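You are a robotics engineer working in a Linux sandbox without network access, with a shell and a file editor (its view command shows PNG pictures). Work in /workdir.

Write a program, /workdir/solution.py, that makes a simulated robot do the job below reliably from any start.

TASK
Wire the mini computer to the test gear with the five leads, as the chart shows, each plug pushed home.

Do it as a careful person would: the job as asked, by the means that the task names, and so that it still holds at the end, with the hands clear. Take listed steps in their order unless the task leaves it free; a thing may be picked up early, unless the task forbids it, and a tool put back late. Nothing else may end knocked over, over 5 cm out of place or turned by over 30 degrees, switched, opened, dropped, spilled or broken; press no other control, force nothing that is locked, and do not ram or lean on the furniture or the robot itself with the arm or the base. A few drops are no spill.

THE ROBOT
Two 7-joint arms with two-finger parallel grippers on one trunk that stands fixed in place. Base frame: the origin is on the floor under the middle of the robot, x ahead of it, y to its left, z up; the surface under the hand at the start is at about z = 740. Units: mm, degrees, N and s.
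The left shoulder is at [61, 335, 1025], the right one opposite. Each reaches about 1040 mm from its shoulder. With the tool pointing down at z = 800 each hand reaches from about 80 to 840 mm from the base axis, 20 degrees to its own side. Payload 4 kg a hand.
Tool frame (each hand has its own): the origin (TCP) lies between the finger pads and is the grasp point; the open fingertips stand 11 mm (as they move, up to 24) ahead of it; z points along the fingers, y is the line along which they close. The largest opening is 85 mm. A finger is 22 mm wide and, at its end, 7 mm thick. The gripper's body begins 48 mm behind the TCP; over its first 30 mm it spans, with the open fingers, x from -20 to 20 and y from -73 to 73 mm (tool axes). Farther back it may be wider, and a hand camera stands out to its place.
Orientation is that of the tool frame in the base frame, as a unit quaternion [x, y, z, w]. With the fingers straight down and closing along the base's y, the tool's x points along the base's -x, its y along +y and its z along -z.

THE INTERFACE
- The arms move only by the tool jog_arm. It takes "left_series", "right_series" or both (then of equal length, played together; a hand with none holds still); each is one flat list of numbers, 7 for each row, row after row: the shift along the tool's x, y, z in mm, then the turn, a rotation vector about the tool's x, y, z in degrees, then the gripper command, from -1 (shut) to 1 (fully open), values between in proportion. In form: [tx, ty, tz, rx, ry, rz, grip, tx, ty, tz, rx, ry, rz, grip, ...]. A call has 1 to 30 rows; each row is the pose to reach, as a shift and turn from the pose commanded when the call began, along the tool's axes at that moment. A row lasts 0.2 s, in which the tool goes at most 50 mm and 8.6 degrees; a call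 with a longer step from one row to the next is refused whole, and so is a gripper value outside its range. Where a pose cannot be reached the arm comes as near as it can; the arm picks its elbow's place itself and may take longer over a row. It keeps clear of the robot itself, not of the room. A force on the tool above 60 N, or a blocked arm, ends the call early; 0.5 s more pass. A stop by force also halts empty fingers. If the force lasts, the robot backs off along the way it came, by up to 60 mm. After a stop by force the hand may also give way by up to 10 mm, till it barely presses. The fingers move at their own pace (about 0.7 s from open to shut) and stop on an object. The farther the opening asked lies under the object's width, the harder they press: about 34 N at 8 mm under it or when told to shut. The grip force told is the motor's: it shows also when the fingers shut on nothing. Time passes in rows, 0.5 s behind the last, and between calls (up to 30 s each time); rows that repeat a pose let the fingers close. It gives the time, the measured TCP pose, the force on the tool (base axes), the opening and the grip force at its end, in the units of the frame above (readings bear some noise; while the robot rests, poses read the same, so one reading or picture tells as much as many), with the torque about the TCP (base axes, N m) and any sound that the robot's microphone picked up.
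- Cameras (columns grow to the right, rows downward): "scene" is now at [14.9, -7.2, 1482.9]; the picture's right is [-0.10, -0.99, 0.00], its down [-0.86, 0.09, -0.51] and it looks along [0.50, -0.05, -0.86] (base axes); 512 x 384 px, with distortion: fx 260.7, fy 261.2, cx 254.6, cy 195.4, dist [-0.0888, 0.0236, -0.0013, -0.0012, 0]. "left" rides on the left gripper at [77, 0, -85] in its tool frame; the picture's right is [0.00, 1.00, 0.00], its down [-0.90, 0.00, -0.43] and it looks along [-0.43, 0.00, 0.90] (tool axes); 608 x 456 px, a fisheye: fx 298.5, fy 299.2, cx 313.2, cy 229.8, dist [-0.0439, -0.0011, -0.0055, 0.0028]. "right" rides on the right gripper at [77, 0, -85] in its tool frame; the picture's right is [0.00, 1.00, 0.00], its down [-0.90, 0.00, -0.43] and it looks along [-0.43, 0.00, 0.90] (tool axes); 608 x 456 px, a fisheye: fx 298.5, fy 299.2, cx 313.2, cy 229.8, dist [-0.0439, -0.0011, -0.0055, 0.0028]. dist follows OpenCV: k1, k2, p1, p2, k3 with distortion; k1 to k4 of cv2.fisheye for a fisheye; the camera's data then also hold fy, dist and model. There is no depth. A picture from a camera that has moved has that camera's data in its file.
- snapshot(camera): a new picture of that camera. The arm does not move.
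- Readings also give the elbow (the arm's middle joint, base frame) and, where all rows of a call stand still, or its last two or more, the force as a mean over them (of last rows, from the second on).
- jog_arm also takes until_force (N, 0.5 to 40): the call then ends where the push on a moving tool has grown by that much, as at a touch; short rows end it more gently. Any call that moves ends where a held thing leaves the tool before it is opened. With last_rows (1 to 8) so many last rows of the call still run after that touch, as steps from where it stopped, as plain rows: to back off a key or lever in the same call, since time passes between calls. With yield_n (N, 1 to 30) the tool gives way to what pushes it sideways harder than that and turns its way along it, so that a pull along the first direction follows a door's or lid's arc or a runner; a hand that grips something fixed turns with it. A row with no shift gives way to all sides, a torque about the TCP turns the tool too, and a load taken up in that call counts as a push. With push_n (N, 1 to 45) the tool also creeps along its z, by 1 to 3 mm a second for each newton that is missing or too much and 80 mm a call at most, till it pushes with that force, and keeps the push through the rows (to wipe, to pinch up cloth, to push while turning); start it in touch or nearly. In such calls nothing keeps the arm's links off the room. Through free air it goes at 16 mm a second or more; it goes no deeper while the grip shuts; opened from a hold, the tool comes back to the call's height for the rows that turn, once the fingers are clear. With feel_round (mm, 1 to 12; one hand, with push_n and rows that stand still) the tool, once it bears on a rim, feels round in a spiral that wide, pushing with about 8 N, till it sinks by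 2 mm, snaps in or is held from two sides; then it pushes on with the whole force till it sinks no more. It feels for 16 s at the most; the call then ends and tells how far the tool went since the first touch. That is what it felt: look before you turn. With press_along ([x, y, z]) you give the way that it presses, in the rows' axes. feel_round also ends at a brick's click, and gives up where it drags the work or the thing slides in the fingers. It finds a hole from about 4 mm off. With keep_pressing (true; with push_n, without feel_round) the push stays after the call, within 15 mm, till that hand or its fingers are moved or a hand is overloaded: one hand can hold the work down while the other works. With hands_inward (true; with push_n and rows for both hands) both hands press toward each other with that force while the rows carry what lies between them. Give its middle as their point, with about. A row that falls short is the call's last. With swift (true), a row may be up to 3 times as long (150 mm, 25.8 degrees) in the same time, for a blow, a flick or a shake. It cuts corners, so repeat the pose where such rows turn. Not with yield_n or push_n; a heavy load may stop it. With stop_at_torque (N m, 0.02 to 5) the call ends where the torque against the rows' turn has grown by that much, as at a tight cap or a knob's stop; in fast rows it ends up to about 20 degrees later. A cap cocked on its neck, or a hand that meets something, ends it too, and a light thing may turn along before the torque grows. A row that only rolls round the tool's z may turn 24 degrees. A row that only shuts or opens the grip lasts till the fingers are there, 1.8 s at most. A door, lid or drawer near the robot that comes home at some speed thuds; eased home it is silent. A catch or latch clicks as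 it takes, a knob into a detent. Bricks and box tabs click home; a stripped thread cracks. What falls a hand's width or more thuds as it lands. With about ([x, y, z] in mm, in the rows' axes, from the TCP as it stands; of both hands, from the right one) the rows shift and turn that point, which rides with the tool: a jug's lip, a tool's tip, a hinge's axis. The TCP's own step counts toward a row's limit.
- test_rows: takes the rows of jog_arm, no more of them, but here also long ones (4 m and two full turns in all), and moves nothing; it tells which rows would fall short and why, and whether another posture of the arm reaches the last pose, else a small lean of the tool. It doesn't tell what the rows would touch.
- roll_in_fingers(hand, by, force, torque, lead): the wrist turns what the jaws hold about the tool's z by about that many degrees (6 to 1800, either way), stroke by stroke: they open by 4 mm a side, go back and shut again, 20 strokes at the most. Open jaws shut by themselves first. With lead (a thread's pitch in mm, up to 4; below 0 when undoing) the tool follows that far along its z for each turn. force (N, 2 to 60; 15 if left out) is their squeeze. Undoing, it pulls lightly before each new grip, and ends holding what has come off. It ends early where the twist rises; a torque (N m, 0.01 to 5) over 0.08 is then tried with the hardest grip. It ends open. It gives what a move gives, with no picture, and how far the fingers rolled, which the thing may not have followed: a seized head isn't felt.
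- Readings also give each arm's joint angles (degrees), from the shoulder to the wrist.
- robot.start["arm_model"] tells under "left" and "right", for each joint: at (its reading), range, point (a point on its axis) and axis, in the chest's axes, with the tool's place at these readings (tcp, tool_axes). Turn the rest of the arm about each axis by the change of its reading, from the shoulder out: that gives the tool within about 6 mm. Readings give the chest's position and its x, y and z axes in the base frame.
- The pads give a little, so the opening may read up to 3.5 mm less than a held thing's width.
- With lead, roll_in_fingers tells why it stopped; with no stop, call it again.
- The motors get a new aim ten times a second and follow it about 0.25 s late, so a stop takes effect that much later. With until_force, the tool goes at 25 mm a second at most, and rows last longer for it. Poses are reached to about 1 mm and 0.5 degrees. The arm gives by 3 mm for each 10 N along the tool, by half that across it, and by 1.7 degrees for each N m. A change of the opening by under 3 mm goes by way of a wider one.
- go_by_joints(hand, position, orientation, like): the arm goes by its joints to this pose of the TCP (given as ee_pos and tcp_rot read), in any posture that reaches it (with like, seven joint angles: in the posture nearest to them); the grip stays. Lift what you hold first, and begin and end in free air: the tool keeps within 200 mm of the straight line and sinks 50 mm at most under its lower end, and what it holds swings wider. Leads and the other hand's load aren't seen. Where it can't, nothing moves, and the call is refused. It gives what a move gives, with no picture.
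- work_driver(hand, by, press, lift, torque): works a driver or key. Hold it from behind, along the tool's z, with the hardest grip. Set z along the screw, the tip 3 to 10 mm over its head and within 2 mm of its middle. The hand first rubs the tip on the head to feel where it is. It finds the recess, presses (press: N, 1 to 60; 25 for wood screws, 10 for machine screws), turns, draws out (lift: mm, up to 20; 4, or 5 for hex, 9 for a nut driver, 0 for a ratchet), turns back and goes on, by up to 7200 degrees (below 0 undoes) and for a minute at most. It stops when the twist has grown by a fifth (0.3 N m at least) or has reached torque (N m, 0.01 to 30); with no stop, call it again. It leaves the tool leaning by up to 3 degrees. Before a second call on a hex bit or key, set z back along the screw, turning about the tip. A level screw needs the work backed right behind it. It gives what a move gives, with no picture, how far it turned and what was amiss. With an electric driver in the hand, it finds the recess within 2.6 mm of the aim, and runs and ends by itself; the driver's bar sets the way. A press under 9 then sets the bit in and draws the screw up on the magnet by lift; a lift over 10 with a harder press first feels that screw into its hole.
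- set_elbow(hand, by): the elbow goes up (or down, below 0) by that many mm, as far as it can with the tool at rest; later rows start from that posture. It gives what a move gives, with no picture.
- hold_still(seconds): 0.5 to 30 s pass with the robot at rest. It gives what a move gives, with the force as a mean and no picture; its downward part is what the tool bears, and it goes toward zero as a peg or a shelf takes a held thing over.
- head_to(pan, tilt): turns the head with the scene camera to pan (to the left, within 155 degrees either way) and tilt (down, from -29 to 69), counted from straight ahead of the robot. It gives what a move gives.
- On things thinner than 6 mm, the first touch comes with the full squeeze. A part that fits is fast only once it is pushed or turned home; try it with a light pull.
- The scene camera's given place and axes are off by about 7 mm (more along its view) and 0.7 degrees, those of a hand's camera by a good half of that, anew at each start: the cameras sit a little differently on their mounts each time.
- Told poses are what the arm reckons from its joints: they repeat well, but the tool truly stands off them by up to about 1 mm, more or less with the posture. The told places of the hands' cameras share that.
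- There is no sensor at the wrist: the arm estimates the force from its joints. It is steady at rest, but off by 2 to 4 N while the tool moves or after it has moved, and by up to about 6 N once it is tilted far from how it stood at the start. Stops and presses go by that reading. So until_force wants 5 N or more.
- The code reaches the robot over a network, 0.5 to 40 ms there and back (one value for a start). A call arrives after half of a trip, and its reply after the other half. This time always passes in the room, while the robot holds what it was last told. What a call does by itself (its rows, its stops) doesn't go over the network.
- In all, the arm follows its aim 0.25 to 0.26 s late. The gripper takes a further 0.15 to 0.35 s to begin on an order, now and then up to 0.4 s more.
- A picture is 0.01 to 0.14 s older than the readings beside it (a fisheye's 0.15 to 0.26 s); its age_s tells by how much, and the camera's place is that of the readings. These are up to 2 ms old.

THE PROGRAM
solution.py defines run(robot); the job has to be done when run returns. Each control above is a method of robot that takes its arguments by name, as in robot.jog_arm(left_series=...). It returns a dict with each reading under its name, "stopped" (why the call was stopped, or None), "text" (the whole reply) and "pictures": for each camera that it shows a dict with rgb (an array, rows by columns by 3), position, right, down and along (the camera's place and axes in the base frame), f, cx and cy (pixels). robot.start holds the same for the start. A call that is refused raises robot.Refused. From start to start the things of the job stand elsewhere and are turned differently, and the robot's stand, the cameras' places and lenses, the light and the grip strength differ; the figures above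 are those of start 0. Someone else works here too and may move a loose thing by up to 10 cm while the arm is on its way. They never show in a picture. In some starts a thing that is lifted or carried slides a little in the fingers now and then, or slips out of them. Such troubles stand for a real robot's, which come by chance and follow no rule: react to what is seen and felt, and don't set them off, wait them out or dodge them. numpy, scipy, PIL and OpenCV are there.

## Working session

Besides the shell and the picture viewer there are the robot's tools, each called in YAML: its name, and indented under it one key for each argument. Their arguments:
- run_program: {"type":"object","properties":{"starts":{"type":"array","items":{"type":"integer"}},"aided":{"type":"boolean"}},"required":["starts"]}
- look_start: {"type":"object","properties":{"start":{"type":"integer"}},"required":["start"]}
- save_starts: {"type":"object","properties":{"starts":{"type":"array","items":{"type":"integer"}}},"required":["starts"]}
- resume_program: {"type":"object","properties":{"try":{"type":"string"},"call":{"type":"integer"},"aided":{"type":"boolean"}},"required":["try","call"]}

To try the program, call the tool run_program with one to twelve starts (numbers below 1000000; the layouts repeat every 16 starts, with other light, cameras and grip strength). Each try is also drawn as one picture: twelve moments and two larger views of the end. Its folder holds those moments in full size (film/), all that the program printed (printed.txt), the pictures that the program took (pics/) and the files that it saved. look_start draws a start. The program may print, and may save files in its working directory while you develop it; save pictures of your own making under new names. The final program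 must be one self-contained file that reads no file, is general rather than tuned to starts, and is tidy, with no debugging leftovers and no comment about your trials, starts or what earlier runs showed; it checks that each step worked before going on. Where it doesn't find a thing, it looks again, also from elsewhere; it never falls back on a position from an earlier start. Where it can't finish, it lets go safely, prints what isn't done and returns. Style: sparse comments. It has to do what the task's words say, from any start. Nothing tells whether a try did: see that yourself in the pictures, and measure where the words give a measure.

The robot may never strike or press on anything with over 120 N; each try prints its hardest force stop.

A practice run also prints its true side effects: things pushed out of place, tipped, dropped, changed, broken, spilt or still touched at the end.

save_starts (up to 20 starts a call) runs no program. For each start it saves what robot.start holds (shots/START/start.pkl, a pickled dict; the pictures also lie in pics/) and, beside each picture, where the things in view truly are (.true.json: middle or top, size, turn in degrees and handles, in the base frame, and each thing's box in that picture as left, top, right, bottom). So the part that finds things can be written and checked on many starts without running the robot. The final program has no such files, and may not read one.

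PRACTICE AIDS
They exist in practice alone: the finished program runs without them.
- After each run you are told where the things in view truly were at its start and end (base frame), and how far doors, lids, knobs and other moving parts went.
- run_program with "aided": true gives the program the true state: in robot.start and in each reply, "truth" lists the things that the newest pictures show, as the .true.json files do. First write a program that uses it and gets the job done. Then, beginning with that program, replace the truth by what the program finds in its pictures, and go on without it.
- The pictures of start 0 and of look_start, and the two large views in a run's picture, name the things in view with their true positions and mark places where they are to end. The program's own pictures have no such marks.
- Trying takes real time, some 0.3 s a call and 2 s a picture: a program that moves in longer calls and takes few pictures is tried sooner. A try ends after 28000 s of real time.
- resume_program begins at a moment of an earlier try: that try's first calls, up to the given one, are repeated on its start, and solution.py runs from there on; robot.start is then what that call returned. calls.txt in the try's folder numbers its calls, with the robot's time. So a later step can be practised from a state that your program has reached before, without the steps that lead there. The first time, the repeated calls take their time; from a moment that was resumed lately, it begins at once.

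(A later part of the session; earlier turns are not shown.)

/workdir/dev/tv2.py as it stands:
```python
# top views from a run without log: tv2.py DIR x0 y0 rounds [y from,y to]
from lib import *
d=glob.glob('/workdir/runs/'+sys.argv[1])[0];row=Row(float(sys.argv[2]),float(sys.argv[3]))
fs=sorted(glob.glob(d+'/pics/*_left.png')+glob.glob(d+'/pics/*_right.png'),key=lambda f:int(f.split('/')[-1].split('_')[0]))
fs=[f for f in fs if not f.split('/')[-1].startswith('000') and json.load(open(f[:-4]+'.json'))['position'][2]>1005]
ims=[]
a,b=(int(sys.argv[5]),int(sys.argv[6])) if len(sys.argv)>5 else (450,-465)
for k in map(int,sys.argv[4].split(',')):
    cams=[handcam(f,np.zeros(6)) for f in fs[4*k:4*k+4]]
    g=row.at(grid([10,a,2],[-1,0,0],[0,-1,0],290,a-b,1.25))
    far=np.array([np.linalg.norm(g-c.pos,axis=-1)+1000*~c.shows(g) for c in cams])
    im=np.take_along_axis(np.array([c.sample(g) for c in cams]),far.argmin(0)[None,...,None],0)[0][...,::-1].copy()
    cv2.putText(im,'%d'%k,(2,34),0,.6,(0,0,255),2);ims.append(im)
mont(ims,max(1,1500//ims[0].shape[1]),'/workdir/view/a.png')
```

View /workdir/view/f613.png

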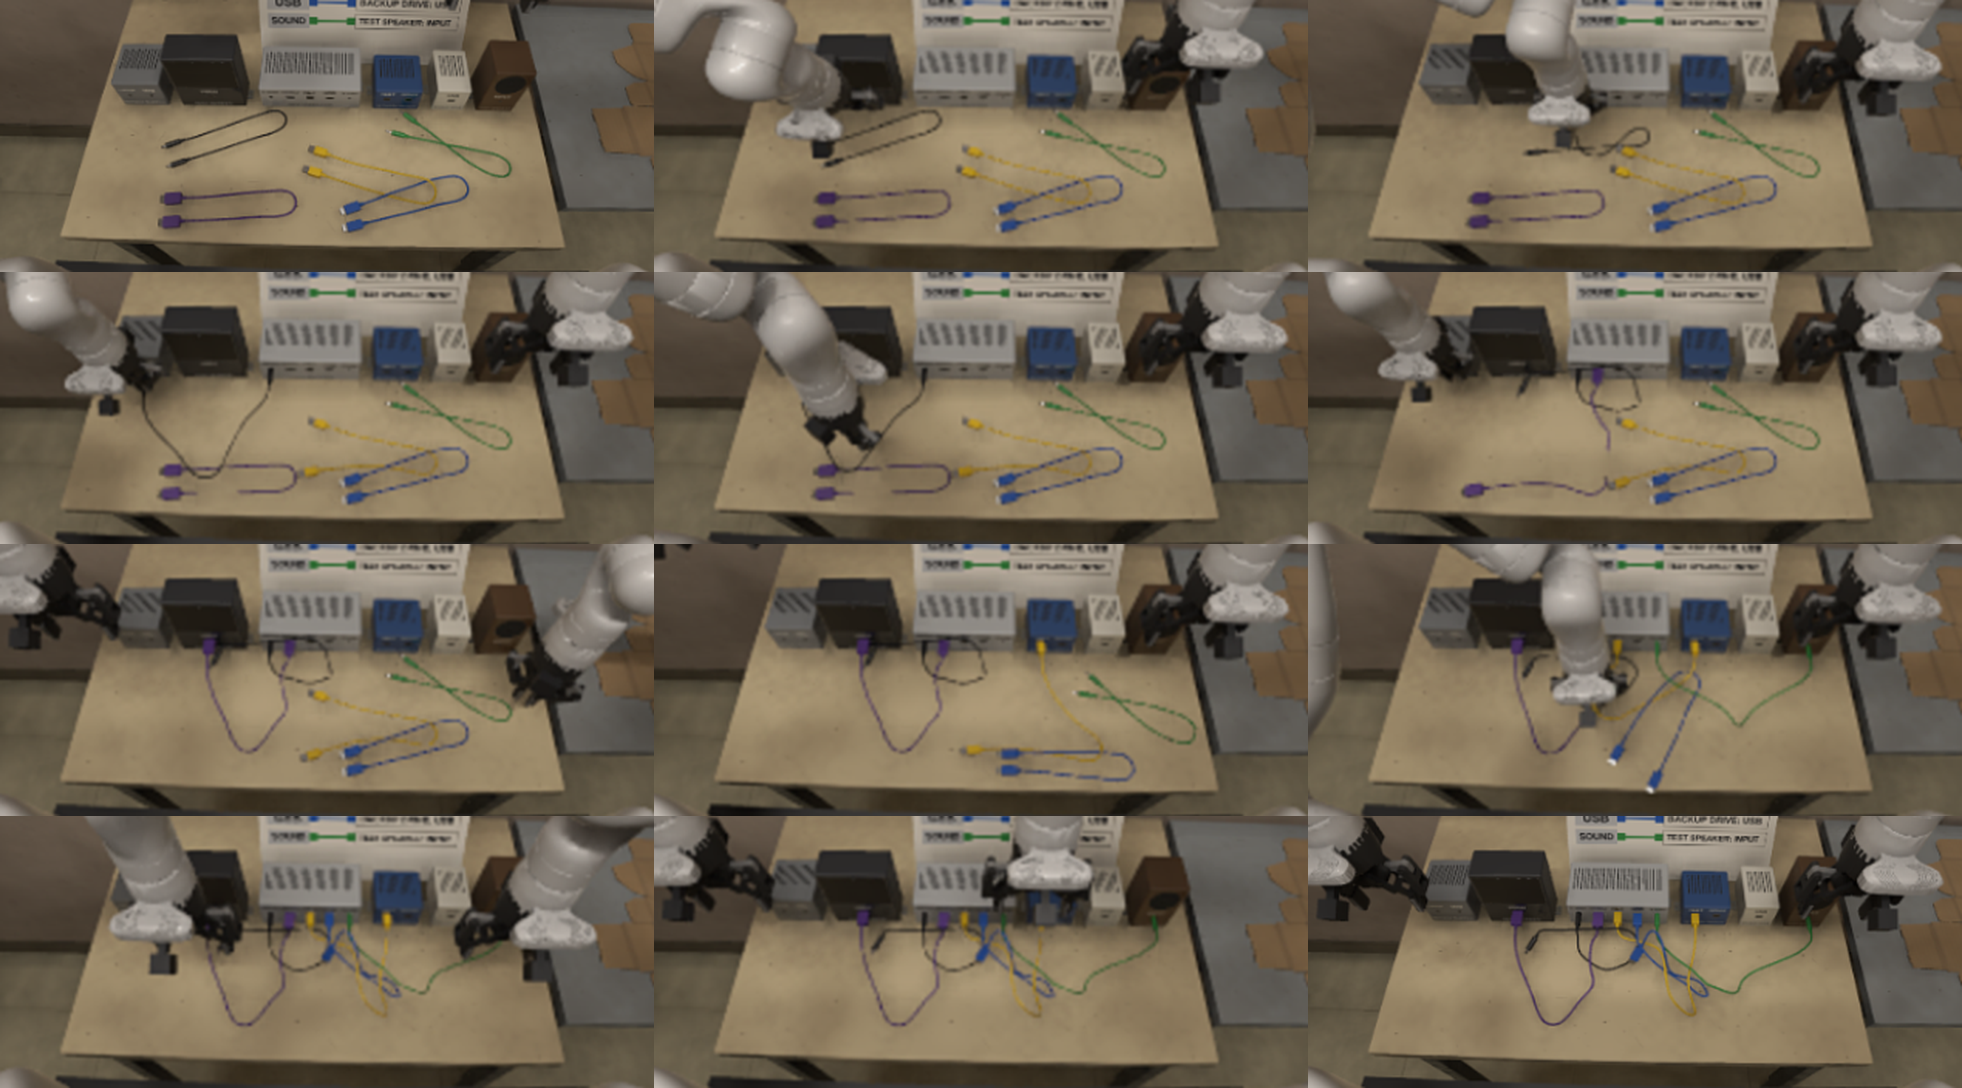

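```bash
cd /workdir/dev && python3 tv2.py 042_start613 482 30 0,1,2,3,4,5,6,7 && sed -n 60,175p ../runs/042_start613/calls.txt | awk '{printf "%s:%s:%s  ",$1,$2,substr($4,1,4)}'; cat p6_plan.py | sed -n 1,420p
```

```text
60:97.1:jog_  61:98.6:jog_  62:98.7:snap  63:100.6:jog_  64:100.7:snap  65:103.4:jog_  66:103.4:snap  67:106.1:jog_  68:106.2:snap  69:113.6:jog_  70:113.7:snap  71:115.0:jog_  72:115.1:snap  73:116.0:jog_  74:116.9:jog_  75:118.5:jog_  76:119.4:jog_  77:120.5:jog_  78:121.6:jog_  79:121.7:snap  80:127.5:jog_  81:127.5:snap  82:128.9:jog_  83:132.6:jog_  84:133.7:jog_  85:135.3:jog_  86:136.4:jog_  87:136.4:snap  88:137.6:jog_  89:138.7:jog_  90:140.8:jog_  91:140.8:snap  92:142.8:jog_  93:142.8:snap  94:144.8:jog_  95:144.9:snap  96:146.8:jog_  97:146.8:snap  98:154.5:jog_  99:155.6:jog_  100:155.7:snap  101:156.4:jog_  102:157.3:jog_  103:158.9:jog_  104:160.2:jog_  105:161.3:jog_  106:166.5:jog_  107:167.6:jog_  108:168.7:jog_  109:171.3:jog_  110:176.0:jog_  111:176.0:snap  112:178.0:jog_  113:178.0:snap  114:180.7:jog_  115:180.7:snap  116:182.7:jog_  117:182.7:snap  118:191.2:jog_  119:191.3:snap  120:192.1:jog_  121:193.0:jog_  122:194.5:jog_  123:196.0:jog_  124:197.1:jog_  125:202.3:jog_  126:203.4:jog_  127:204.6:jog_  128:207.1:jog_  129:211.6:jog_  130:211.6:snap  131:213.6:jog_  132:213.7:snap  133:215.7:jog_  134:215.7:snap  135:217.7:jog_  136:217.7:snap  137:225.2:jog_  138:225.2:snap  139:226.6:jog_  140:226.6:snap  141:227.6:jog_  142:228.5:jog_  143:230.1:jog_  144:231.6:jog_  145:232.7:jog_  146:233.8:jog_  147:233.8:snap  148:235.3:jog_  149:248.2:jog_  150:248.3:snap  151:249.7:jog_  152:250.8:jog_  153:254.0:jog_  154:255.1:jog_  155:256.6:jog_  156:257.8:jog_  157:257.8:snap  158:259.0:jog_  159:260.1:jog_  160:261.6:jog_  161:261.6:snap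  162:263.6:jog_  163:263.6:snap  164:265.6:jog_  165:265.7:snap  166:267.6:jog_  167:267.7:snap  168:270.6:jog_  169:272.4:jog_  170:273.1:jog_  171:275.2:jog_  172:276.7:jog_  173:277.8:jog_  174:278.9:jog_  175:280.1:jog_  

def hand_shape(opening):
    """Points on the outside of fingers, wrist and camera (tool frame)."""
    w, tip = opening / 2, finger_reach(opening)
    knuckle = 64 + 0.21 * w
    zs, ys = np.array([(-78, 45), (-66, knuckle), (-46, knuckle), (tip - 50, min(w + 36, knuckle)), (tip - 37, min(w + 31, knuckle)),
                       (tip - 33, w + 14), (tip - 15, w + 13.5), (tip, w + 8)]).T
    z = np.unique(np.r_[zs, np.arange(-78, tip, 6.0)])
    points = [np.c_[x * np.where(z < -40, 20, 11), y * np.interp(z, zs, ys), z] for x in (-1, 1) for y in (-1, 0, 1)]
    a = np.radians(np.arange(0, 360, 20))
    rings = (-78, 39), (-87, 48), (-87, 56), (-97, 56), (-106, 56), (-122, 42), (-140, 48), (-180, 50)
    points += [np.c_[r * np.cos(a), r * np.sin(a), np.full(len(a), z)] for z, r in rings]
    points.append([(x, y, z) for x in (60, 80, 100) for y in (-24, 0, 24) for z in (-70, -90, -112)])
    return np.concatenate(points)


def clearance(row, poses, opening, spare=None):
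    """Least distance of a hand at these poses from the gear, the chart and the plugs that are in."""
    solids = [(0, lo - 4, 0, 200, hi + 4, top + 1) for lo, hi, top in BOXES] + [(100, -460, 0, 400, 440, 268)]
    for socket in row.sockets:
        if socket.plugged and socket is not spare:
            y, half = row.local(socket.p)[1], socket.kind.width / 2
            solids += [(-socket.kind.length - 2, y - half, 0, 0, y + half, SOCKET_HEIGHT + 7), (-46, y - 3, 0, 0, y + 3, SOCKET_HEIGHT + 2)]
    solids, shape = np.array(solids, float), hand_shape(opening)
    points = row.local(np.concatenate([p + shape @ R.T for p, R in poses]))
    points = points[points[:, 0] > -100, None]
    gaps = np.maximum(np.maximum(solids[:, :3] - points, points - solids[:, 3:]), 0)
    return np.linalg.norm(gaps, axis=-1).min(initial=35.0)


def pinch_pose(point, yaw, lean, width, opening):
    """Hand pose that pinches a thing at a point, with the fingertips just off the table."""
    R = tool(yaw, *lean)
    past = (point[2] - TABLE - 0.5 - 9.5 * abs(R[2, 0]) - (opening / 2 + 3) * abs(R[2, 1])) / -R[2, 2]
    return point + R[:, 2] * (min(past, 7) - finger_reach(width)), R


def full_depth(R):
    """How much lower than that the hand goes for a round thing, which slips from a shallow pinch."""
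    return 0.8 + 4.5 * abs(R[2, 1])


def wrist_side(yaw):
    return 1 if -105 < wrap(yaw - 80) < 115 else -1


def raised(pose, z):
    return np.r_[pose[0][:2], z], pose[1]


class Way:
    """How one arm takes a plug from the table to a socket."""

    LEANS = [(tilt, roll) for roll in (0, 7, -7, 13, -13) for tilt in (10, 15, 4, 19) if tilt + abs(roll) < 29]

    def __init__(self, row, arm, plug, socket, lean, gap, entry=0):
        self.row, self.arm, self.plug, self.socket, self.lean, self.entry = row, arm, plug, socket, lean, entry
        self.opening, self.turning = plug.kind.width + 2 * gap, wrist_side(plug.yaw)
        lean = lean[0] + max(plug.pitch, -18) * (0.6 if plug.pitch < 0 else 1), lean[1]
        self.grasp = p, R = pinch_pose(plug.at([plug.kind.grip, 0, 0]), plug.yaw, lean, plug.kind.width, self.opening)
        self.landing = self.along(entry)
        if plug.kind.round:
            self.grasp = p - full_depth(R) * UP, R
        self.hold(plug, *self.grasp)

    def along(self, distance):
        return self.grasp[0] + distance * frame(self.plug.yaw)[:, 0], self.grasp[1]

    def hold(self, plug, p, R):
        """Note how the plug sits in the hand; the jaws centre and square it."""
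        axis = R.T @ plug.R[:, 0]
        self.held_p = (R.T @ (plug.p - p)) * [1, 0, 1]
        self.held_R = tool(0, np.degrees(np.arctan2(axis[2], -axis[0]))).T

    def held(self, p, R):
        return Plug(self.plug.kind, p + R @ self.held_p, R @ self.held_R)

    def facing(self, gap, rise=0.0):
        """Hand pose with the plug's nose that far in front of the socket."""
        R = self.row.R @ self.held_R.T
        return self.socket.p - self.row.R @ (self.plug.kind.tip + [gap, 0, -rise]) - R @ self.held_p, R

    def carry(self, start):
        """Poses from the table to just above and before the socket, or None."""
        end = self.facing(18, rise=14)
        for z, back in ((820, 85), (830, 130), (870, 110), (940, 110)):
            def drawn_back(pose):
                return raised((pose[0] - self.row.R[:, 0] * max(0, self.row.local(pose[0])[0] + back), pose[1]), z)
            poses = [raised(start, z), drawn_back(start), drawn_back(end), raised(end, z), end]
            steps = between(poses, self.turning, 30, 15)
            if self.arm.reaches(steps) and clearance(self.row, steps, self.plug.kind.width) > 3:
                return poses
        return None

    def fits_socket(self, margin=2.0):
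        home = self.facing(-self.plug.kind.nose)
        return self.arm.reaches([home, raised(home, 940)]) and clearance(self.row, [home], self.plug.kind.width, self.socket) > margin

    def possible(self):
        shallow = self.plug.kind.round and self.lean[0] + abs(self.lean[1]) > 22
        return (not shallow and self.arm.reaches([self.grasp, self.landing, raised(self.landing, 940)])
                and clearance(self.row, [self.grasp, self.landing], self.opening) > 3
                and self.fits_socket() and self.carry(self.grasp) is not None)


def seated_plug(row, socket):
    return Plug(socket.kind, socket.p - row.R[:, 0] * (socket.kind.length / 2 + 0.5), row.R)


def blank(image, camera, plug, margin, strand=None):
    """Wipe a plug, and its cable if given, out of a camera's map."""
    scale = camera.f[0] / np.linalg.norm(plug.p - camera.pos)
    hull = cv2.convexHull(np.round(camera.project(plug.at(plug.kind.solid))).astype(np.int32))
    cv2.fillConvexPoly(image, hull, 0)
    cv2.polylines(image, [hull], True, 0, round(2 * margin * scale) + 2)
    if strand is not None:
        cv2.polylines(image, [np.round(camera.project(strand)).astype(np.int32)], False, 0, round((4 + 2 * margin) * scale) + 1)
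    return image


def two_views(cameras, images, points):
    """Image values at a grid of points from the nearest camera that shows them, and from the next; NaN if there is none."""
    far = np.array([np.linalg.norm(points - c.pos, axis=-1) + 1000 * ~c.shows(points) for c in cameras])
    order = np.argsort(far, 0)
    values = [np.where(far < 1000, [c.sample(points, image) for c, image in zip(cameras, group)], np.nan) for group in images]
    return [np.take_along_axis(v, order, 0)[k] for k, v in enumerate(values)]


def crowding(row, cameras, points, plug, strand):
    """Which points of the table have something over them, other than this plug and its cable."""
    crowded = np.zeros(points.shape[:2], bool)
    for kind in KINDS:
        sharp = [blank(c.maps[kind].copy(), c, plug, 2, strand if kind in (plug.kind, POWER) else None) for c in cameras]
        layers = [points + 3 * UP]
        sockets = [s.p for s in row.sockets if s.kind is kind and s.plugged]
        if sockets:
            # A cable sags from its socket to the table, so two views have to agree on where it is.
            near = np.min([np.linalg.norm((points - p)[..., :2], axis=-1) for p in sockets], 0)
            sag = np.interp(near, [55, 210], [SOCKET_HEIGHT - 3, 0])[..., None]
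            layers += [layers[0] + share * sag * UP for share in (0.35, 0.6, 0.8, 1.0)]
        wide = [cv2.dilate(c.maps[kind], np.ones((9, 9))) for c in cameras] if sockets else [np.ones_like(sharp[0])] * len(cameras)
        for layer in layers:
            first, second = two_views(cameras, (sharp, wide), layer)
            backed = kind is not POWER or min(cameras, key=lambda c: np.linalg.norm(c.pos - plug.p)).on_table(layer)
            crowded |= (first > 0.5) & ~(second < 0.4) & backed
    return crowded & row.table(points)


def burden(camera, plug, kinds):
    """The share of a plug's length on which a cable of one of these kinds lies."""
    kind, share = plug.kind, 0.0
    for other in kinds:
        side = kind.width / 2 + (-2 if other is POWER else 1)
        points = plug.at(grid([-kind.length / 2, side, kind.height / 2 + 1], [1, 0, 0], [0, -1, 0], kind.length, 2 * side, 1.0))
        if other is not kind:
            share = max(share, np.mean((camera.sample(points, camera.maps[other]) > 0.55).sum(1) > 1))
    return share


class Room:
    """What lies round a plug, and where the fingers can come down to slide onto it."""

    def __init__(self, row, cameras, plug):
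        kind = plug.kind
        local = grid([kind.grip - 46, kind.width / 2 + 14, -kind.height / 2], [1, 0, 0], [0, -1, 0], 92, kind.width + 28, 1.0)
        crowded = crowding(row, cameras, lying(kind, plug.p, plug.yaw).at(local), plug, plug.at([kind.tail, kind.tail - [22, 0, 0]]))
        thick = cv2.morphologyEx(crowded.astype(np.uint8), cv2.MORPH_OPEN, np.ones((8, 6))) > 0
        x, beside = local[..., 0] - kind.grip, np.abs(local[..., 1]) - kind.width / 2
        self.tip, self.entries = kind.tip[0] - kind.grip, []
        self.crossed = x[crowded & (beside < 9) & (x < self.tip)]
        for entry in (0, 8, -8, 16, -16, 24, -24, 32, -32):
            for gap in (4.5, 3.0):
                lanes = (beside < gap + 8) & (beside > -2)
                swept = lanes & (x > min(0, entry) - 12) & (x < max(0, entry) + 12)
                landing = lanes & (np.abs(x - entry) < 12.5)
                if (crowded & landing).sum() < 10 and (crowded & swept).sum() < 170 and (thick & swept).sum() < 10:
                    self.entries.append((gap, entry))
        # A stretch of its own lead that hangs along over the plug shows only ahead of the nose.
        ahead = plug.at(grid(kind.tip + [3, 7, 0], [1, 0, 0], [0, -1, 0], 12, 14, 1.0))
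        own = (cameras[0].sample(ahead, cameras[0].maps[kind]) > 0.55) & cameras[0].shows(ahead) & cameras[0].on_table(ahead)
        hung_over = any(s.plugged for s in row.sockets if s.kind is kind) and np.mean(own.sum(1) > 1) > 0.7
        self.entries = [] if hung_over or burden(cameras[0], plug, KINDS) > 0.5 else self.entries[:5]

    def way_out(self, entry):
        """How far to draw the plug back from under a cable that crosses it ahead of where the fingers land."""
        ahead = self.crossed[self.crossed > entry]
        return self.tip - np.percentile(ahead, 15) + 15 if len(ahead) > 10 else 0.0


class Survey:
    """The table as a set of pictures from above shows it."""

    STEP = 1.5

    def __init__(self, row, cameras):
        self.row, self.cameras, self.grid = row, cameras, row.top_grid(self.STEP)
        self.seated, self.loose, self.tops = {}, {}, {}
        for socket in row.sockets:
            if socket.plugged:
                plug = seated_plug(row, socket)
                self.seated[socket] = plug.fit(self.nearest(plug)[:1], (4, 3, 0.3, 0.3, 0.3, 1))
        for socket in self.seated:
            for camera in cameras:
                for kind in (socket.kind, POWER):
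                    blank(camera.maps[kind], camera, seated_plug(row, socket), 3)
        for kind in KINDS:
            missing = sum(s.kind is kind and not s.plugged for s in row.sockets)
            self.loose[kind] = find_plugs(kind, cameras, self.grid)[:missing] if missing else []
        for plug in self.plugs():
            plug.strand, plug.room = follow(plug, self.nearest(plug), 46)[0], Room(row, self.nearest(plug), plug)

    def plugs(self):
        return [plug for kind in KINDS for plug in self.loose[kind]]

    def done(self, kind):
        return all(s.plugged for s in self.row.sockets if s.kind is kind)

    def nearest(self, plug):
        return sorted(self.cameras, key=lambda c: np.linalg.norm(c.pos - plug.p) + 1000 * (not c.shows(plug.p[None])[0]))[:2]

    def top(self, kind):
        """A lead's map as seen from above."""
        if kind not in self.tops:
            points = self.grid + 2 * UP
            seen = np.nan_to_num(two_views(self.cameras, [[c.maps[kind] for c in self.cameras]], points)[0]) * self.row.table(points)
            if kind is POWER:
                # The shadows under other leads look black too.
                seen *= cv2.dilate(np.max([self.top(other) for other in KINDS[1:]], 0), np.ones((7, 7))) < 0.3
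            if self.done(kind):
                seen *= sum(np.linalg.norm(points - s.p, axis=-1) for s in self.row.sockets if s.kind is kind) < LEAD_LENGTH + 70
            self.tops[kind] = seen
        return self.tops[kind]

    def encloses(self, kind, point):
        """Whether a point lies inside the loop of a finished lead."""
        a = np.radians(np.arange(0, 360, 12))
        rays = point + np.arange(0, 400, 1.5)[:, None] * np.c_[np.cos(a), np.sin(a), 0 * a][:, None]
        x, y, _ = np.moveaxis(self.row.local(rays), -1, 0)
        ends = [self.row.local(s.p)[1] for s in self.row.sockets if s.kind is kind]
        walled = (self.read(self.top(kind), rays) > 0.4) | ((np.abs(x + 20) < 20) & (y > min(ends) - 15) & (y < max(ends) + 15))
        return walled.any(1).mean() > 0.82

    def touches(self, kind, points, reach):
        """Whether a lead shows within that many mm of these points."""
        return self.read(cv2.dilate(self.top(kind), np.ones((2 * round(reach / self.STEP) + 1,) * 2)), points).max() > 0.5

    def laden(self, kind):
        """Whether a loose lead lies over this one."""
        breaks = cv2.morphologyEx(self.top(kind), cv2.MORPH_CLOSE, np.ones((7, 7))) - self.top(kind) > 0.3
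        return sum(np.sum(breaks & (self.top(other) > 0.5)) for other in KINDS if self.loose[other]) > 1

    def crossings(self, plug, socket):
        """The finished leads that a plug has to be carried over."""
        def spans(kind):
            return np.prod([self.row.local(s.p)[1] - self.row.local(socket.p)[1] for s in self.row.sockets if s.kind is kind]) < 0
        return {kind for kind in KINDS if self.done(kind) and self.encloses(kind, plug.p) != spans(kind)}

    def read(self, image, points):
        """Values of a map on the top grid at points."""
        cells = (self.row.local(self.grid[0, 0]) - self.row.local(points))[..., :2] / self.STEP
        return ndimage.map_coordinates(image, np.moveaxis(cells, -1, 0), order=1, mode='nearest')


def hanging_strands(row, kind):
    """About where the two halves of a lead will hang once both its plugs are in."""
    ys = [np.mean(s.places) if s.p is None else row.local(s.p)[1] for s in row.sockets if s.kind is kind]
    depth, t = 40 + np.sqrt(200 ** 2 - np.ptp(ys) ** 2 / 4), np.linspace(0, 1, 45)
    return [row.at(np.c_[-depth * t, np.interp(t, [0.3, 0.6, 1], y + (np.mean(ys) - y) * np.array([0, 0.35, 1])), 0 * t]) for y in ys]


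def distance(a, b):
    """Least distance, seen from above, between two sets of points."""
    return np.linalg.norm(np.atleast_2d(a)[:, None, :2] - np.atleast_2d(b)[None, :, :2], axis=-1).min()


def course(plug):
    """Points from a plug's nose along its cable."""
    return np.r_[plug.at([[x, 0, 0] for x in np.arange(plug.kind.tip[0], plug.kind.tail[0], -5)]), plug.strand]


def hindrance(row, first, plug, socket):
    """How much a finished lead of the kind first would be in the way of taking a plug to its socket."""
    cables, way = hanging_strands(row, first), np.linspace(plug.p, socket.p, 80)
    close = np.interp(row.local(plug.p)[0], [-150, -90], [0, 1])
    crossing = [cable for cable in cables if distance(cable, course(plug)[:-8]) < 7]
    hooks = sum(distance(cable, way) < 7 for cable in crossing)
    covered = np.interp(min(distance(cable, plug.p) for cable in cables), [18, 45], [1.5, 0])
    hemmed = np.interp(min(distance(cable[:10], plug.p) for cable in cables), [45, 80], [2, 0])
    return covered + hemmed + hooks * (1 + 1.5 * close) + len(crossing) * close


def on_top(view, plug, other):
    """Above 0 where a plug and its cable lie over another's, below 0 where they lie under them."""
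    points = np.array([p for p in course(plug) if distance(p, course(other)) < 4]).reshape(-1, 3)
    return float(np.sum(view.read(view.top(plug.kind) - view.top(other.kind), points))) if len(points) else 0.0


def paired(row, plugs, sockets):
    """Plugs with the sockets that they reach without a twist in the lead."""
    if len(plugs) == 2:
        left = np.cross(UP, sum(plug.strand[20] - plug.strand[34] for plug in plugs))
        plugs = sorted(plugs, key=lambda plug: plug.strand[28:35].mean(0) @ left)
    return list(zip(plugs, sorted(sockets, key=lambda s: row.local(s.p)[1])))


class Pull:
    """Moving a lead by its cable: the places (point, heading) that the pinch goes through, and the plugs afterwards."""

    def __init__(self, worth, places, lift, plugs=()):
        self.worth, self.places, self.lift, self.plugs = worth, places, lift, plugs

    def poses(self, row, arm):
        """Side for the wrist and hand poses, or None if there is no room."""
        yaws = np.array([yaw for _, yaw in self.places])
        for turning in sorted((1, -1), key=lambda t: t != arm.turning):
            for lean in ((0, 0), (12, 0), (-12, 0), (0, 9), (0, -9), (24, 0), (-24, 0), (12, 9), (12, -9)):
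                for start in sorted((wrap(yaws[0]), wrap(yaws[0] + 180)), key=lambda a: abs(wrap(a - 60 * turning))):
                    wanted = turning * (wrap(start - 90 * turning) + 90 * turning + yaws - yaws[0])
                    within = np.clip(wanted, -24, 194)
                    if within[0] != wanted[0] or np.abs(within - wanted).max() > 30:
                        continue
                    low = [pinch_pose(p, turning * yaw, lean, 4, 14) for (p, _), yaw in zip(self.places, within)]
                    z = low[0][0][2]
                    poses = [low[0], *(raised(pose, z + self.lift) for pose in low), raised(low[-1], z + 4)]
                    if (clearance(row, low[:1], 14) > 3 and arm.reaches(poses + [raised(low[0], 940), raised(low[-1], 940)])
                            and clearance(row, between(poses, turning, 20, 10), 14) > 3):
                        return turning, poses
        return None


def pulls(view, plug, twin):
    """Ways to move a plug by its cable. The crease keeps its place on the cable, so one half of a lead
    swings about it; a lead with a loose twin can also be drawn by the crease, both plugs trailing."""
    row, kind, strand = view.row, plug.kind, plug.strand
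    free = ndimage.distance_transform_edt(~crowding(row, view.cameras, view.grid, plug, strand)) * view.STEP
    margin = ndimage.distance_transform_edt(row.table(view.grid)) * view.STEP
    own, pivot = cv2.dilate(view.top(kind), np.ones((3, 3))), strand[38]
    others = [course(other)[:7] for other in view.plugs() if other is not plug]
    fixed = np.concatenate([np.full((1, 3), 1e4)] + [c for k in KINDS if view.done(k) for c in hanging_strands(row, k)])

    def openness(after):
        body = after.at([[x, 0, 0] for x in (kind.grip - 12, kind.grip, kind.grip + 12, kind.tip[0])])
        edge = view.read(margin, body).min()
        return min(view.read(free, body).min() - kind.width / 2, 20) + 0.2 * min(edge, 60) - 100 * (edge < 14)

    options = []
    for k in range(2, 45, 2):
        p, yaw = strand[k], heading(strand[k - 2] - strand[k + 2])
        spare = min(view.read(free, p + grid([-12, 10, 0], [1, 0, 0], [0, -1, 0], 24, 20, 2.0) @ frame(yaw).T).min(), 6)
        if view.read(own, strand[k - 1:k + 2]).min() < 0.35 or spare < 1:
            continue
        for angle in (10, -10, 16, -16, 23, -23, 31, -31, 40, -40, 50, -50, 62, -62) if k < 28 else ():
            arc = np.array([pivot + (p - pivot) @ frame(angle * t).T for t in np.linspace(0, 1, 9)])
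            ahead = heading(arc[-1] - pivot)
            after = lying(kind, arc[-1] + (5 * k - kind.tail[0]) * frame(ahead)[:, 0], ahead)
            swept = np.linspace(plug.p, after.p, 12)[3:]
            worth = (openness(after) + spare - 0.6 * k - 0.1 * abs(angle) - 6 * (view.read(free, arc[2:]).min() < 8)
                     - 15 * sum(distance(swept, other) < kind.width for other in others) - 20 * (distance(after.p, plug.p) < 28))
            turned = wrap(ahead - yaw)
            options.append(Pull(worth, [(p, yaw), (arc[4], yaw + turned / 2), (arc[-1], yaw + turned)], 16 + 1.5 * k, [after]))
        if twin is None or k < 30:
            continue
        middle = (plug.at(kind.tail) + twin.at(kind.tail)) / 2 * [1, 1, 0] + p[2] * UP
        course_now = heading(middle - strand[42])
        for course_then in row.yaw + np.sign(wrap(course_now - row.yaw)) * np.array([20, 35, 50, 62, 75, 88]):
            for back in (30, 60, 90, 120, 160):
                angle, ahead = wrap(course_then - course_now), frame(course_then)[:, 0]
                places = [(middle + (p - middle) @ frame(angle * t).T - s * back * ahead, yaw + angle * t)
                          for t, s in ((0, 0), (0.5, 0.15), (0.9, 0.5), (1, 1))]
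                after = [lying(kind, q.at(kind.tail) - (back + kind.tail[0]) * ahead, course_then) for q in (plug, twin)]
                track = np.concatenate([np.linspace(a[0], b[0], 12) for a, b in zip(places, places[1:])])
                worth = (min(map(openness, after)) + spare - 0.3 * abs(k - 42) - 0.03 * back - 0.05 * abs(angle)
                         - 25 * (distance(track, fixed) < 12)
                         - 100 * (view.read(margin, np.array([places[-1][0], middle - (back + 200) * ahead])).min() < 12))
                options.append(Pull(worth, places, 45, after))
    return options


def cable_offset(camera, kind, spot, axes):
    """How far to the left of a spot a cable runs, about along the x of these axes; None if none does."""
    points = spot + grid([-7, -26, 0], [1, 0, 0], [0, 1, 0], 14, 52, 0.5) @ axes.T
    across, shown = np.linspace(-26, 26, points.shape[1]), camera.shows(points) & camera.table(points)
    strip = (camera.sample(points, camera.maps[kind]) * shown).sum(0) / np.maximum(shown.sum(0), 10)
    strip = ndimage.gaussian_filter1d(strip, 3) * (1 - np.abs(across) / 60)
    return across[np.argmax(strip)] if strip.max() > 0.27 else None


def stretches(view, kind):
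    """Points on a lead, its heading there, and whether other leads leave room for the fingers."""
    others = cv2.dilate(np.max([view.top(k) for k in KINDS if k is not kind], 0), np.ones((19, 19))) > 0.5
    smooth = cv2.GaussianBlur(view.top(kind), (0, 0), 1.2)
    slope = cv2.Sobel(smooth, -1, 0, 1) + 1j * cv2.Sobel(smooth, -1, 1, 0)
    grain = ndimage.gaussian_filter(slope ** 2, 3)
    ridge = (smooth > 0.35) & (smooth > 0.9 * cv2.dilate(smooth, np.ones((3, 3))))
    ridge &= np.abs(grain) > 0.6 * ndimage.gaussian_filter(np.abs(slope) ** 2, 3)
    return [(view.grid[cell] + 2 * UP, view.row.yaw + np.degrees(np.angle(grain[cell])) / 2 + 90, not others[cell])
            for cell in map(tuple, np.argwhere(ridge)[::5])]


def drags(view, kind):
    """Ways to draw any free stretch of a lead over the middle of the table. Pushed toward its plug, a cable bows and springs."""
    anchors = [s.p for s in view.row.sockets if s.kind is kind and s.plugged]
    plugs, options = view.loose[kind], []
    for (p, yaw, free), (depth, side) in product(stretches(view, kind), ((-160, -60), (-160, 60), (-110, -40), (-110, 40))):
        near_plug = any(distance(p, plug.strand[:24]) < 8 for plug in plugs)
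        x, y, _ = view.row.local(p)
        end = view.row.at([np.clip(depth, x - 80, x + 80), np.clip(y + side, -380, 360), 2])
        pushed = any(distance(end, plug.p) < distance(p, plug.p) + 15 for plug in plugs)
        slack = all(170 * (not near_plug) < distance(p, a) < LEAD_LENGTH - 60 and distance(end, a) < max(200, distance(p, a))
                    for a in anchors)
        if free and slack and (depth < -150 or x < -150):
            options.append(Pull(10.0 * near_plug - 25 * pushed - 30, [(p, yaw), (end, yaw)], 40))
    return options


def swings(view, kind, covered):
    """Ways to lay a finished lead's loop aside, so that it is off the plugs of the covered lead."""
    row = view.row
    anchors = sorted((s.p - 40 * row.R[:, 0] for s in row.sockets if s.kind is kind), key=lambda p: row.local(p)[1])
```

View /workdir/view/a.png

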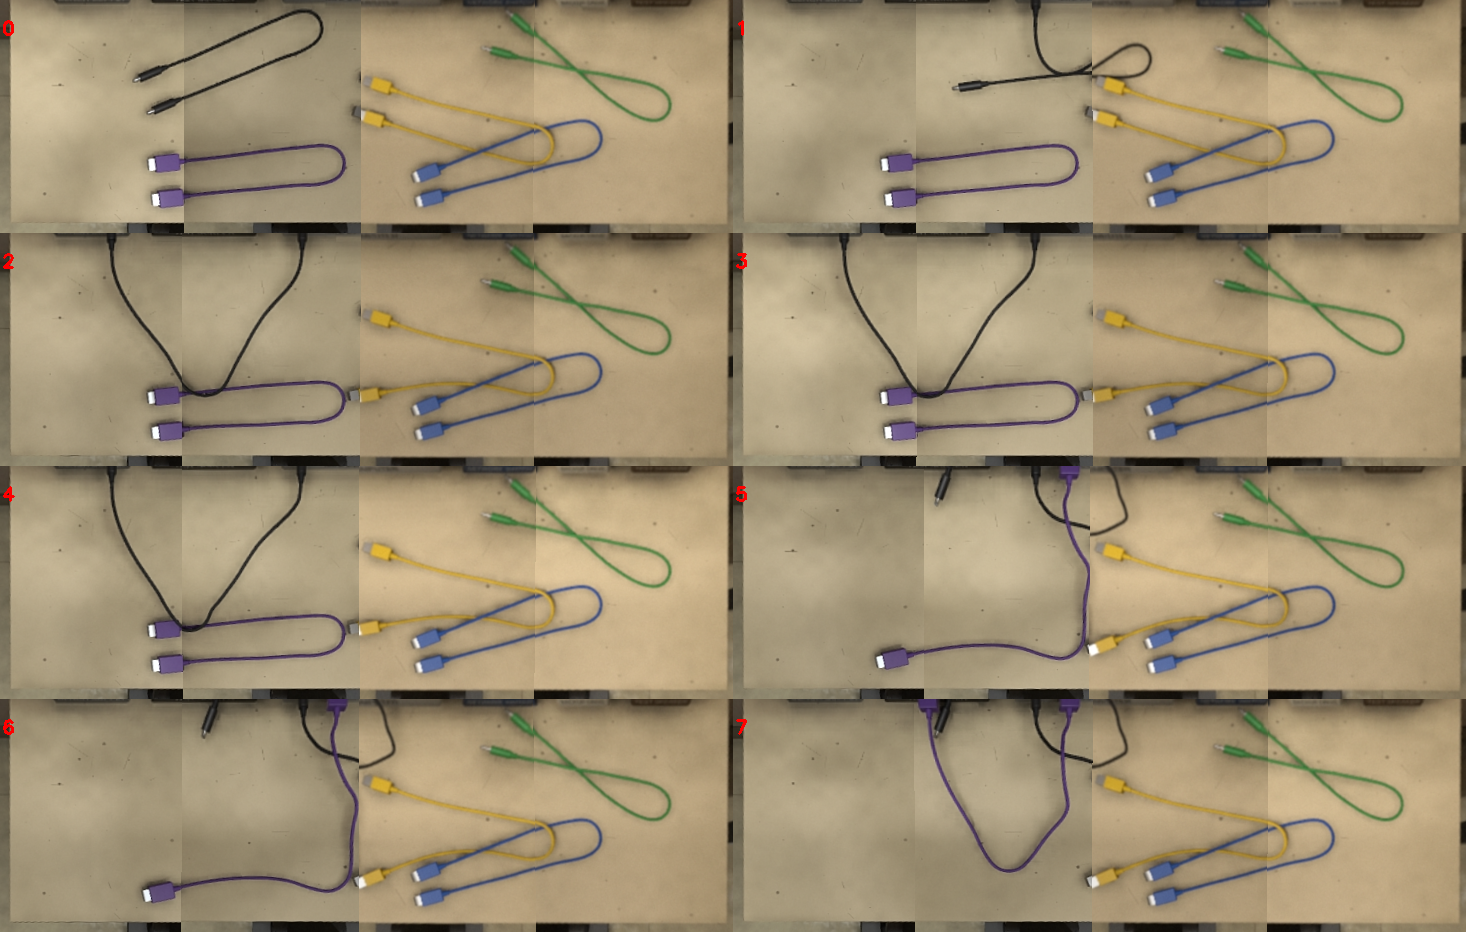

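```bash
cd /workdir && sed -n 420,470p dev/p6_plan.py; for d in runs/03[2-9]_start* runs/04[01]_start*; do s=${d##*start}; n=$(grep -c "SWING" $d/printed.txt); p=$(grep -ci "pop" $d/printed.txt); g=$(grep -c "carried.*until_force" $d/printed.txt); f=$(grep -c "carried False" $d/printed.txt); echo "$d L$((s%16)) swings=$n pops=$p guarded=$g stopped=$f"; done | awk '!/swings=0 pops=0 guarded=0/'
```

```text
    anchors = sorted((s.p - 40 * row.R[:, 0] for s in row.sockets if s.kind is kind), key=lambda p: row.local(p)[1])
    spots = [spot for spot in stretches(view, kind) if max(distance(spot[0], a) for a in anchors) < 240]
    tip = min((p for p, _, _ in spots), key=lambda p: row.local(p)[0], default=None)
    # The half that is pushed may curl up in front of the next socket.
    vacant = np.array([row.local(s.p)[1] for s in row.sockets if s.p is not None and not s.plugged])
    hemmed = [np.any(np.abs(vacant - row.local(anchor)[1] - step) < 10) for anchor, step in zip(anchors, (-38, 38))]
    options = []
    for (p, yaw, free), angle in product(spots, (-42, -34, -26, -18, 18, 26, 34, 42)):
        if free and distance(p, tip) < 70 and row.local(p)[0] < -125:
            pivot = anchors[angle > 0] * [1, 1, 0] + p[2] * UP
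            places = [(pivot + (p - pivot) @ frame(angle * t).T, yaw + 0.6 * angle * t) for t in (0, 0.5, 1)]
            corners = [*anchors, places[-1][0], pivot + (tip - pivot) @ frame(0.7 * angle).T]
            loop = cv2.convexHull(np.array(corners, np.float32)[:, :2].copy())
            gaps = np.array([[-cv2.pointPolygonTest(loop, tuple(q[:2]), True) for q in course(plug)[:36:2]] for plug in view.plugs()])
            if gaps[[plug.kind is covered for plug in view.plugs()], :5].min() > 8:
                worth = min(gaps[:, :5].min(), 45) - (gaps < 0).sum() - 0.2 * distance(p, tip) - 0.1 * abs(angle) - 25 * hemmed[angle < 0]
                options.append(Pull(worth, places, 35))
    return options
```

```bash
cd /workdir && cat dev/lib.py | head -60; cat dev/pv.py | head -50; cat dev/mkres.py; sed -n 1,200p dev/p2_arm.py
```

```text
import sys,glob,pickle,json,os,time
sys.path.insert(0,'/workdir/dev')
for _f in sorted(glob.glob('/workdir/dev/p[0-9]_*.py')): exec(compile(open(_f).read(),_f,'exec'))
from mont import mont
np.set_printoptions(precision=2,suppress=True,linewidth=200)
def loadpic(png):
    p=json.load(open(png[:-4]+'.json'));p['rgb']=cv2.imread(png)[...,::-1].copy();return p
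P0,R0=MOUNT
GAUGE=np.zeros(6)
def handcam(png,x):
    c=Camera(loadpic(png));side='left' if 'left' in png else 'right'
    R=c.R@R0.T;p=c.pos-R@np.array([76.8,0,-83.2 if side=='left' else -85.4])
    c.hand=p,R;c.pos=p+R@(P0+x[:3]+GAUGE[:3]);c.R=R@turn(GAUGE[3:])@R0@turn(x[3:6]);c.side=side;c.file=png;c.opening=85;return c
def survey(s):
    X=pickle.load(open('/workdir/dev/fingers.pkl','rb'))[1]
    d=glob.glob(f'/workdir/runs/00[57]_start{s}')[0]
    return {h:[handcam(f,X[s,h]) for f in sorted(glob.glob(f'{d}/pics/*_{h}.png'))] for h in ('left','right')}
def truth(s): return json.load(open(f'/workdir/shots/{s%16}/pics/000_scene.true.json'))['things']
SURV=[0,1,2,3,4,5,6,8,10,11,13,15]
def grid0(o,ex,ey,w,h,res):
    a,b=np.meshgrid(np.arange(w)*res,np.arange(h)*res)
    return np.array(o,float)+a[...,None]*np.array(ex,float)+b[...,None]*np.array(ey,float)
BYCOL=dict(zip(('black','purple','yellow','blue','green'),KINDS))
def true_plugs(things):
    out=[]
    for t in things:
        if 'plug' in t['name']:
            k=BYCOL[t['name'].split()[0]];F=frame(t['yaw']+90)
            out.append(Plug(k,np.array(t['centre'],float)+F[:,0]*{'power':-1.1,'video':-2,'net':-2.8,'usb':-1.3,'sound':-3.6}[k.name],F))
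    return out
def rowxy(V):
    p=V['left'][1].hand[0];s=int(V['left'][1].file.split('start')[1].split('/')[0]);cx=[t for t in truth(s) if 'chart' in t['name']][0]['centre'][0];return 482+50*round((cx-690)/50),-20+50*round((p[1]-330+20)/50)
def prep(c,x0,y0):
    c.table=lambda P:(P[...,0]<x0-2)&(P[...,0]>x0-268)&(P[...,1]>y0-452)&(P[...,1]<y0+432)
    c.maps=colour_maps(c,grid0([x0-20,y0+420,740],[0,-1,0],[-1,0,0],170,50,5));return c
def crop(c,plug,size=200,mm=32,kind=None,draw=True):
    u=c.project(plug.p);k=size/(2*mm*c.f[0]/np.linalg.norm(c.pos-plug.p))
    M=np.array([[-k,0,size/2+k*u[0]],[0,-k,size/2+k*u[1]]])
    a=cv2.warpAffine(c.rgb[...,::-1].copy(),M,(size,size),flags=cv2.INTER_CUBIC)
    b=cv2.warpAffine((c.maps[plug.kind]*255).astype(np.uint8),M,(size,size));b=np.dstack([b]*3)
    if draw:
        for q in plug.outline(c)[1]@M[:,:2].T+M[:,2]:
            for im in (a,b):cv2.circle(im,tuple(int(v) for v in np.round(q)),1,(0,0,255),-1)
    cv2.putText(a,'%.2f'%plug.score,(2,14),0,.5,(255,255,255),1)
    return np.hstack([a,b])
QUIET=[0]
def log(*a):
    if not QUIET[0]:print(*[np.round(x,2) if isinstance(x,(float,np.floating)) else x for x in a])
class Run:
    def __init__(s,name):
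        s.dir=glob.glob(f'/workdir/runs/{name}*')[0] if not os.path.isdir(name) else name
        s.log=pickle.load(open(s.dir+'/log.pkl','rb'))
        s.out=open(s.dir+'/out.txt').read()
        files=sorted(glob.glob(s.dir+'/pics/*.png'));files=[f for f in files if not os.path.basename(f).startswith('000')]
        files.sort(key=lambda f:int(os.path.basename(f).split('_')[0]))
        calls=[i for i,l in enumerate(s.log) if l[0]=='snapshot']
        s.files=dict(zip(calls,files));s.mount={};s.cache={}
        import re
        m=[l for l in s.out.split('\n') if re.match(r'\[\d+\] computer \d',l)][-1]
        o=[float(v) for v in m.split('[')[-1].strip(']').split()]
from lib import *
ims=[]
for arg in sys.argv[1:]:
  name,calls=arg.split(':');r=Run(name)
  for call in map(int,calls.split(',')):
    i=r.snaps(call,1)[0];im=cv2.imread(r.files[i]);cv2.putText(im,'%s %d'%(name,i),(2,14),0,.5,(0,0,255),1);ims.append(im)
mont(ims,min(3,len(ims)),'/workdir/view/b.png')
# usage: mkres.py RUN CALL 'extra python' -> x_res.py that goes on from that call
import sys
from t70 import *
r=Run(sys.argv[1]);call=int(sys.argv[2]);state(r,call)
open('/workdir/dev/x_res.py','w').write('''
def start(self):
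    self.row = Row(%r, %r)
    for s, p, on in zip(self.row.sockets, %r, %r):
        s.p, s.plugged = np.array(p), on
    self.row.origin[0] = %r
    for arm, m in zip(self.arms, %r):
        arm.mount = tuple(map(np.array, m)); arm.turning = arm.sign if arm.q[5] > 0 else -arm.sign
    self.press_all_home = lambda: None
    %s
    return True
Job.start = start
_main = main
def main(robot):
    pics = {side: robot.snapshot(camera=side)['pictures'][side] for side in ('left', 'right')}
    robot.start = dict(robot.start, pictures=pics)
    _main(robot)
'''%(float(r.row.origin[0]),float(r.row.origin[1]),[s.p.tolist() for s in r.row.sockets],[s.plugged for s in r.row.sockets],float(r.row.origin[0]),[[m.tolist() for m in r.mount[h]] for h in('left','right')],sys.argv[3] if len(sys.argv)>3 else 'pass'))


def between(poses, turning, step, angle):
    """Poses (position, axes) in short steps along a way; turning is the side to which the wrist has room."""
    stops = [np.r_[p, angles(R)] for p, R in poses]
    for stop in stops:
        stop[3] = wrap(stop[3] - 90 * turning) + 90 * turning
    out = []
    for a, b in zip(stops, stops[1:]):
        n = max(1, int(np.ceil(max(np.linalg.norm((b - a)[:3]) / step, np.linalg.norm((b - a)[3:]) / angle))))
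        out += [a + (b - a) * k / n for k in range(1, n + 1)]
    return [(v[:3], tool(*v[3:])) for v in out]


class Arm:
    """One arm: readings, moves in the base frame, and pictures with the camera's mount corrected."""

    PLAIN = [-20, 35, -60, 110, 50, 60, 90]
    FLIPPED = [-20, 35, -60, 110, -130, -60, -40]

    def __init__(self, robot, side):
        self.robot, self.side = robot, side
        self.sign = 1 if side == 'left' else -1
        self.shoulder = np.array([61.0, 335 * self.sign, 1025])
        self.mount, self.bias, self.turning, self.pops = MOUNT, np.zeros(3), 1, 0
        self.read(robot.start)
        told = self.R.T @ (robot.start['pictures'][side]['position'] - self.p)
        self.told_mount = np.array([76.8, 0.0, told[2]])
        self.opening = 85.0

    def read(self, reply):
        self.reply = reply
        self.p = np.array(reply[self.side + '_ee_pos']) + self.bias
        self.R = Rotation.from_quat(reply[self.side + '_tcp_rot']).as_matrix()
        self.q = np.array(reply[self.side + '_joint angles'])
        self.force = np.array(reply[self.side + '_wrist_force'])
        self.width = reply[self.side + '_width']
        self.pops += self.heard('pop')

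    def heard(self, *sounds):
        return sum(line.count(s) for line in self.reply.get('text', '').split('\n') if line.startswith('heard') for s in sounds)

    def holds(self, kind):
        return abs(self.width - kind.width) < 1.5

    def reaches(self, poses):
        return all(262 < np.linalg.norm(p - 309.5 * R[:, 2] - self.shoulder) < 700 for p, R in poses)

    def jog(self, steps, opening=None, **options):
        """Play steps (shift in base axes, turn in tool axes), all counted from the present pose."""
        self.opening = self.opening if opening is None else opening
        grip = float(np.clip(self.opening / 42.5 - 1, -1, 1))
        rows = [float(v) for shift, rot in steps for v in (*(self.R.T @ shift), *rot, grip)]
        self.read(self.robot.jog_arm(**{self.side + '_series': rows}, **options))
        return not self.reply['stopped'] and 'out of reach' not in self.reply['text']

    def move(self, *poses, opening=None, step=42.0, angle=7.5, settle=0, **options):
        """Go through poses in straight lines. False if stopped or short."""
        todo = between([(self.p, self.R), *poses], self.turning, step, angle)
        todo += todo[-1:] * settle
        while todo:
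            n = 1
            while n < min(len(todo), 30) and np.linalg.norm(turn_between(self.R, todo[n][1])) < 150:
                n += 1
            if not self.jog([(p - self.p, turn_between(self.R, R)) for p, R in todo[:n]], opening, **options):
                return False
            todo = todo[n:]
        return True

    def travel(self, *poses, **options):
        """Move an empty hand. After a stop, as when a cable has caught on a finger, it rises and gives way to the pull."""
        arrived = self.move(*poses, **options)
        if self.reply['stopped']:
            self.shift(max(1000 - self.p[2], 40) * UP, step=10, yield_n=6)
            log(' CAME FREE', self.p, self.force, notes(self))
        return arrived

    def shift(self, by, opening=None, step=20.0, settle=0, **options):
        by = np.array(by, float)
        n = int(np.clip(np.ceil(np.linalg.norm(by) / step), 1, 30 - settle))
        return self.jog([(by * min(k, n) / n, (0, 0, 0)) for k in range(1, n + settle + 1)], opening, **options)

    def set_opening(self, opening):
        return self.shift([0, 0, 0], opening=opening)

    def stay(self, **options):
        return self.shift([0, 0, 0], settle=2, **options)

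    def in_posture(self, turning):
        flipped = turning != self.sign
        return (self.q[5] < 0) == flipped and self.q[1] > 5 and self.q[2] < 0 and abs(self.q[4] + 40) < 175 and abs(self.q[6]) < 165

    def take_posture(self, turning):
        """Put the wrist so that it has room to turn to the left (1) or right (-1). Starts in free air."""
        like = self.PLAIN if turning == self.sign else self.FLIPPED
        for x, y, z, tilt in ((420, 330, 1100, 10), (400, 430, 1080, 25), (380, 400, 1120, 0), (450, 520, 1120, 45), (420, 330, 1100, 10)):
            if self.in_posture(turning):
                break
            p, R = np.array([x, y * self.sign, z], float), tool(0, tilt)
            self.move((p, R))
            try:
                self.read(self.robot.go_by_joints(hand=self.side, position=[float(v) for v in p], like=like,
                                                  orientation=Rotation.from_matrix(R).as_quat().tolist()))
            except self.robot.Refused as refusal:
                log('refused', self.side, tilt, self.q, refusal)
        self.turning = self.sign if self.q[5] > 0 else -self.sign
        return self.turning == turning

    def look(self):
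        camera = Camera(self.robot.snapshot(camera=self.side)['pictures'][self.side])
        # The picture's pose is steadier than the tool's reading, so the latter is tied to it.
        R = camera.R @ MOUNT[1].T
        p = camera.pos - R @ self.told_mount
        self.bias = self.bias + 0.5 * (p - self.p)
        camera.hand = self.p, self.R = p, R
        camera.opening = float(np.clip(self.width, 0, 85))
        return self.correct(camera)

    def correct(self, camera):
        p, R = camera.hand
        camera.pos, camera.R = p + R @ self.mount[0], R @ self.mount[1]
        return camera
```

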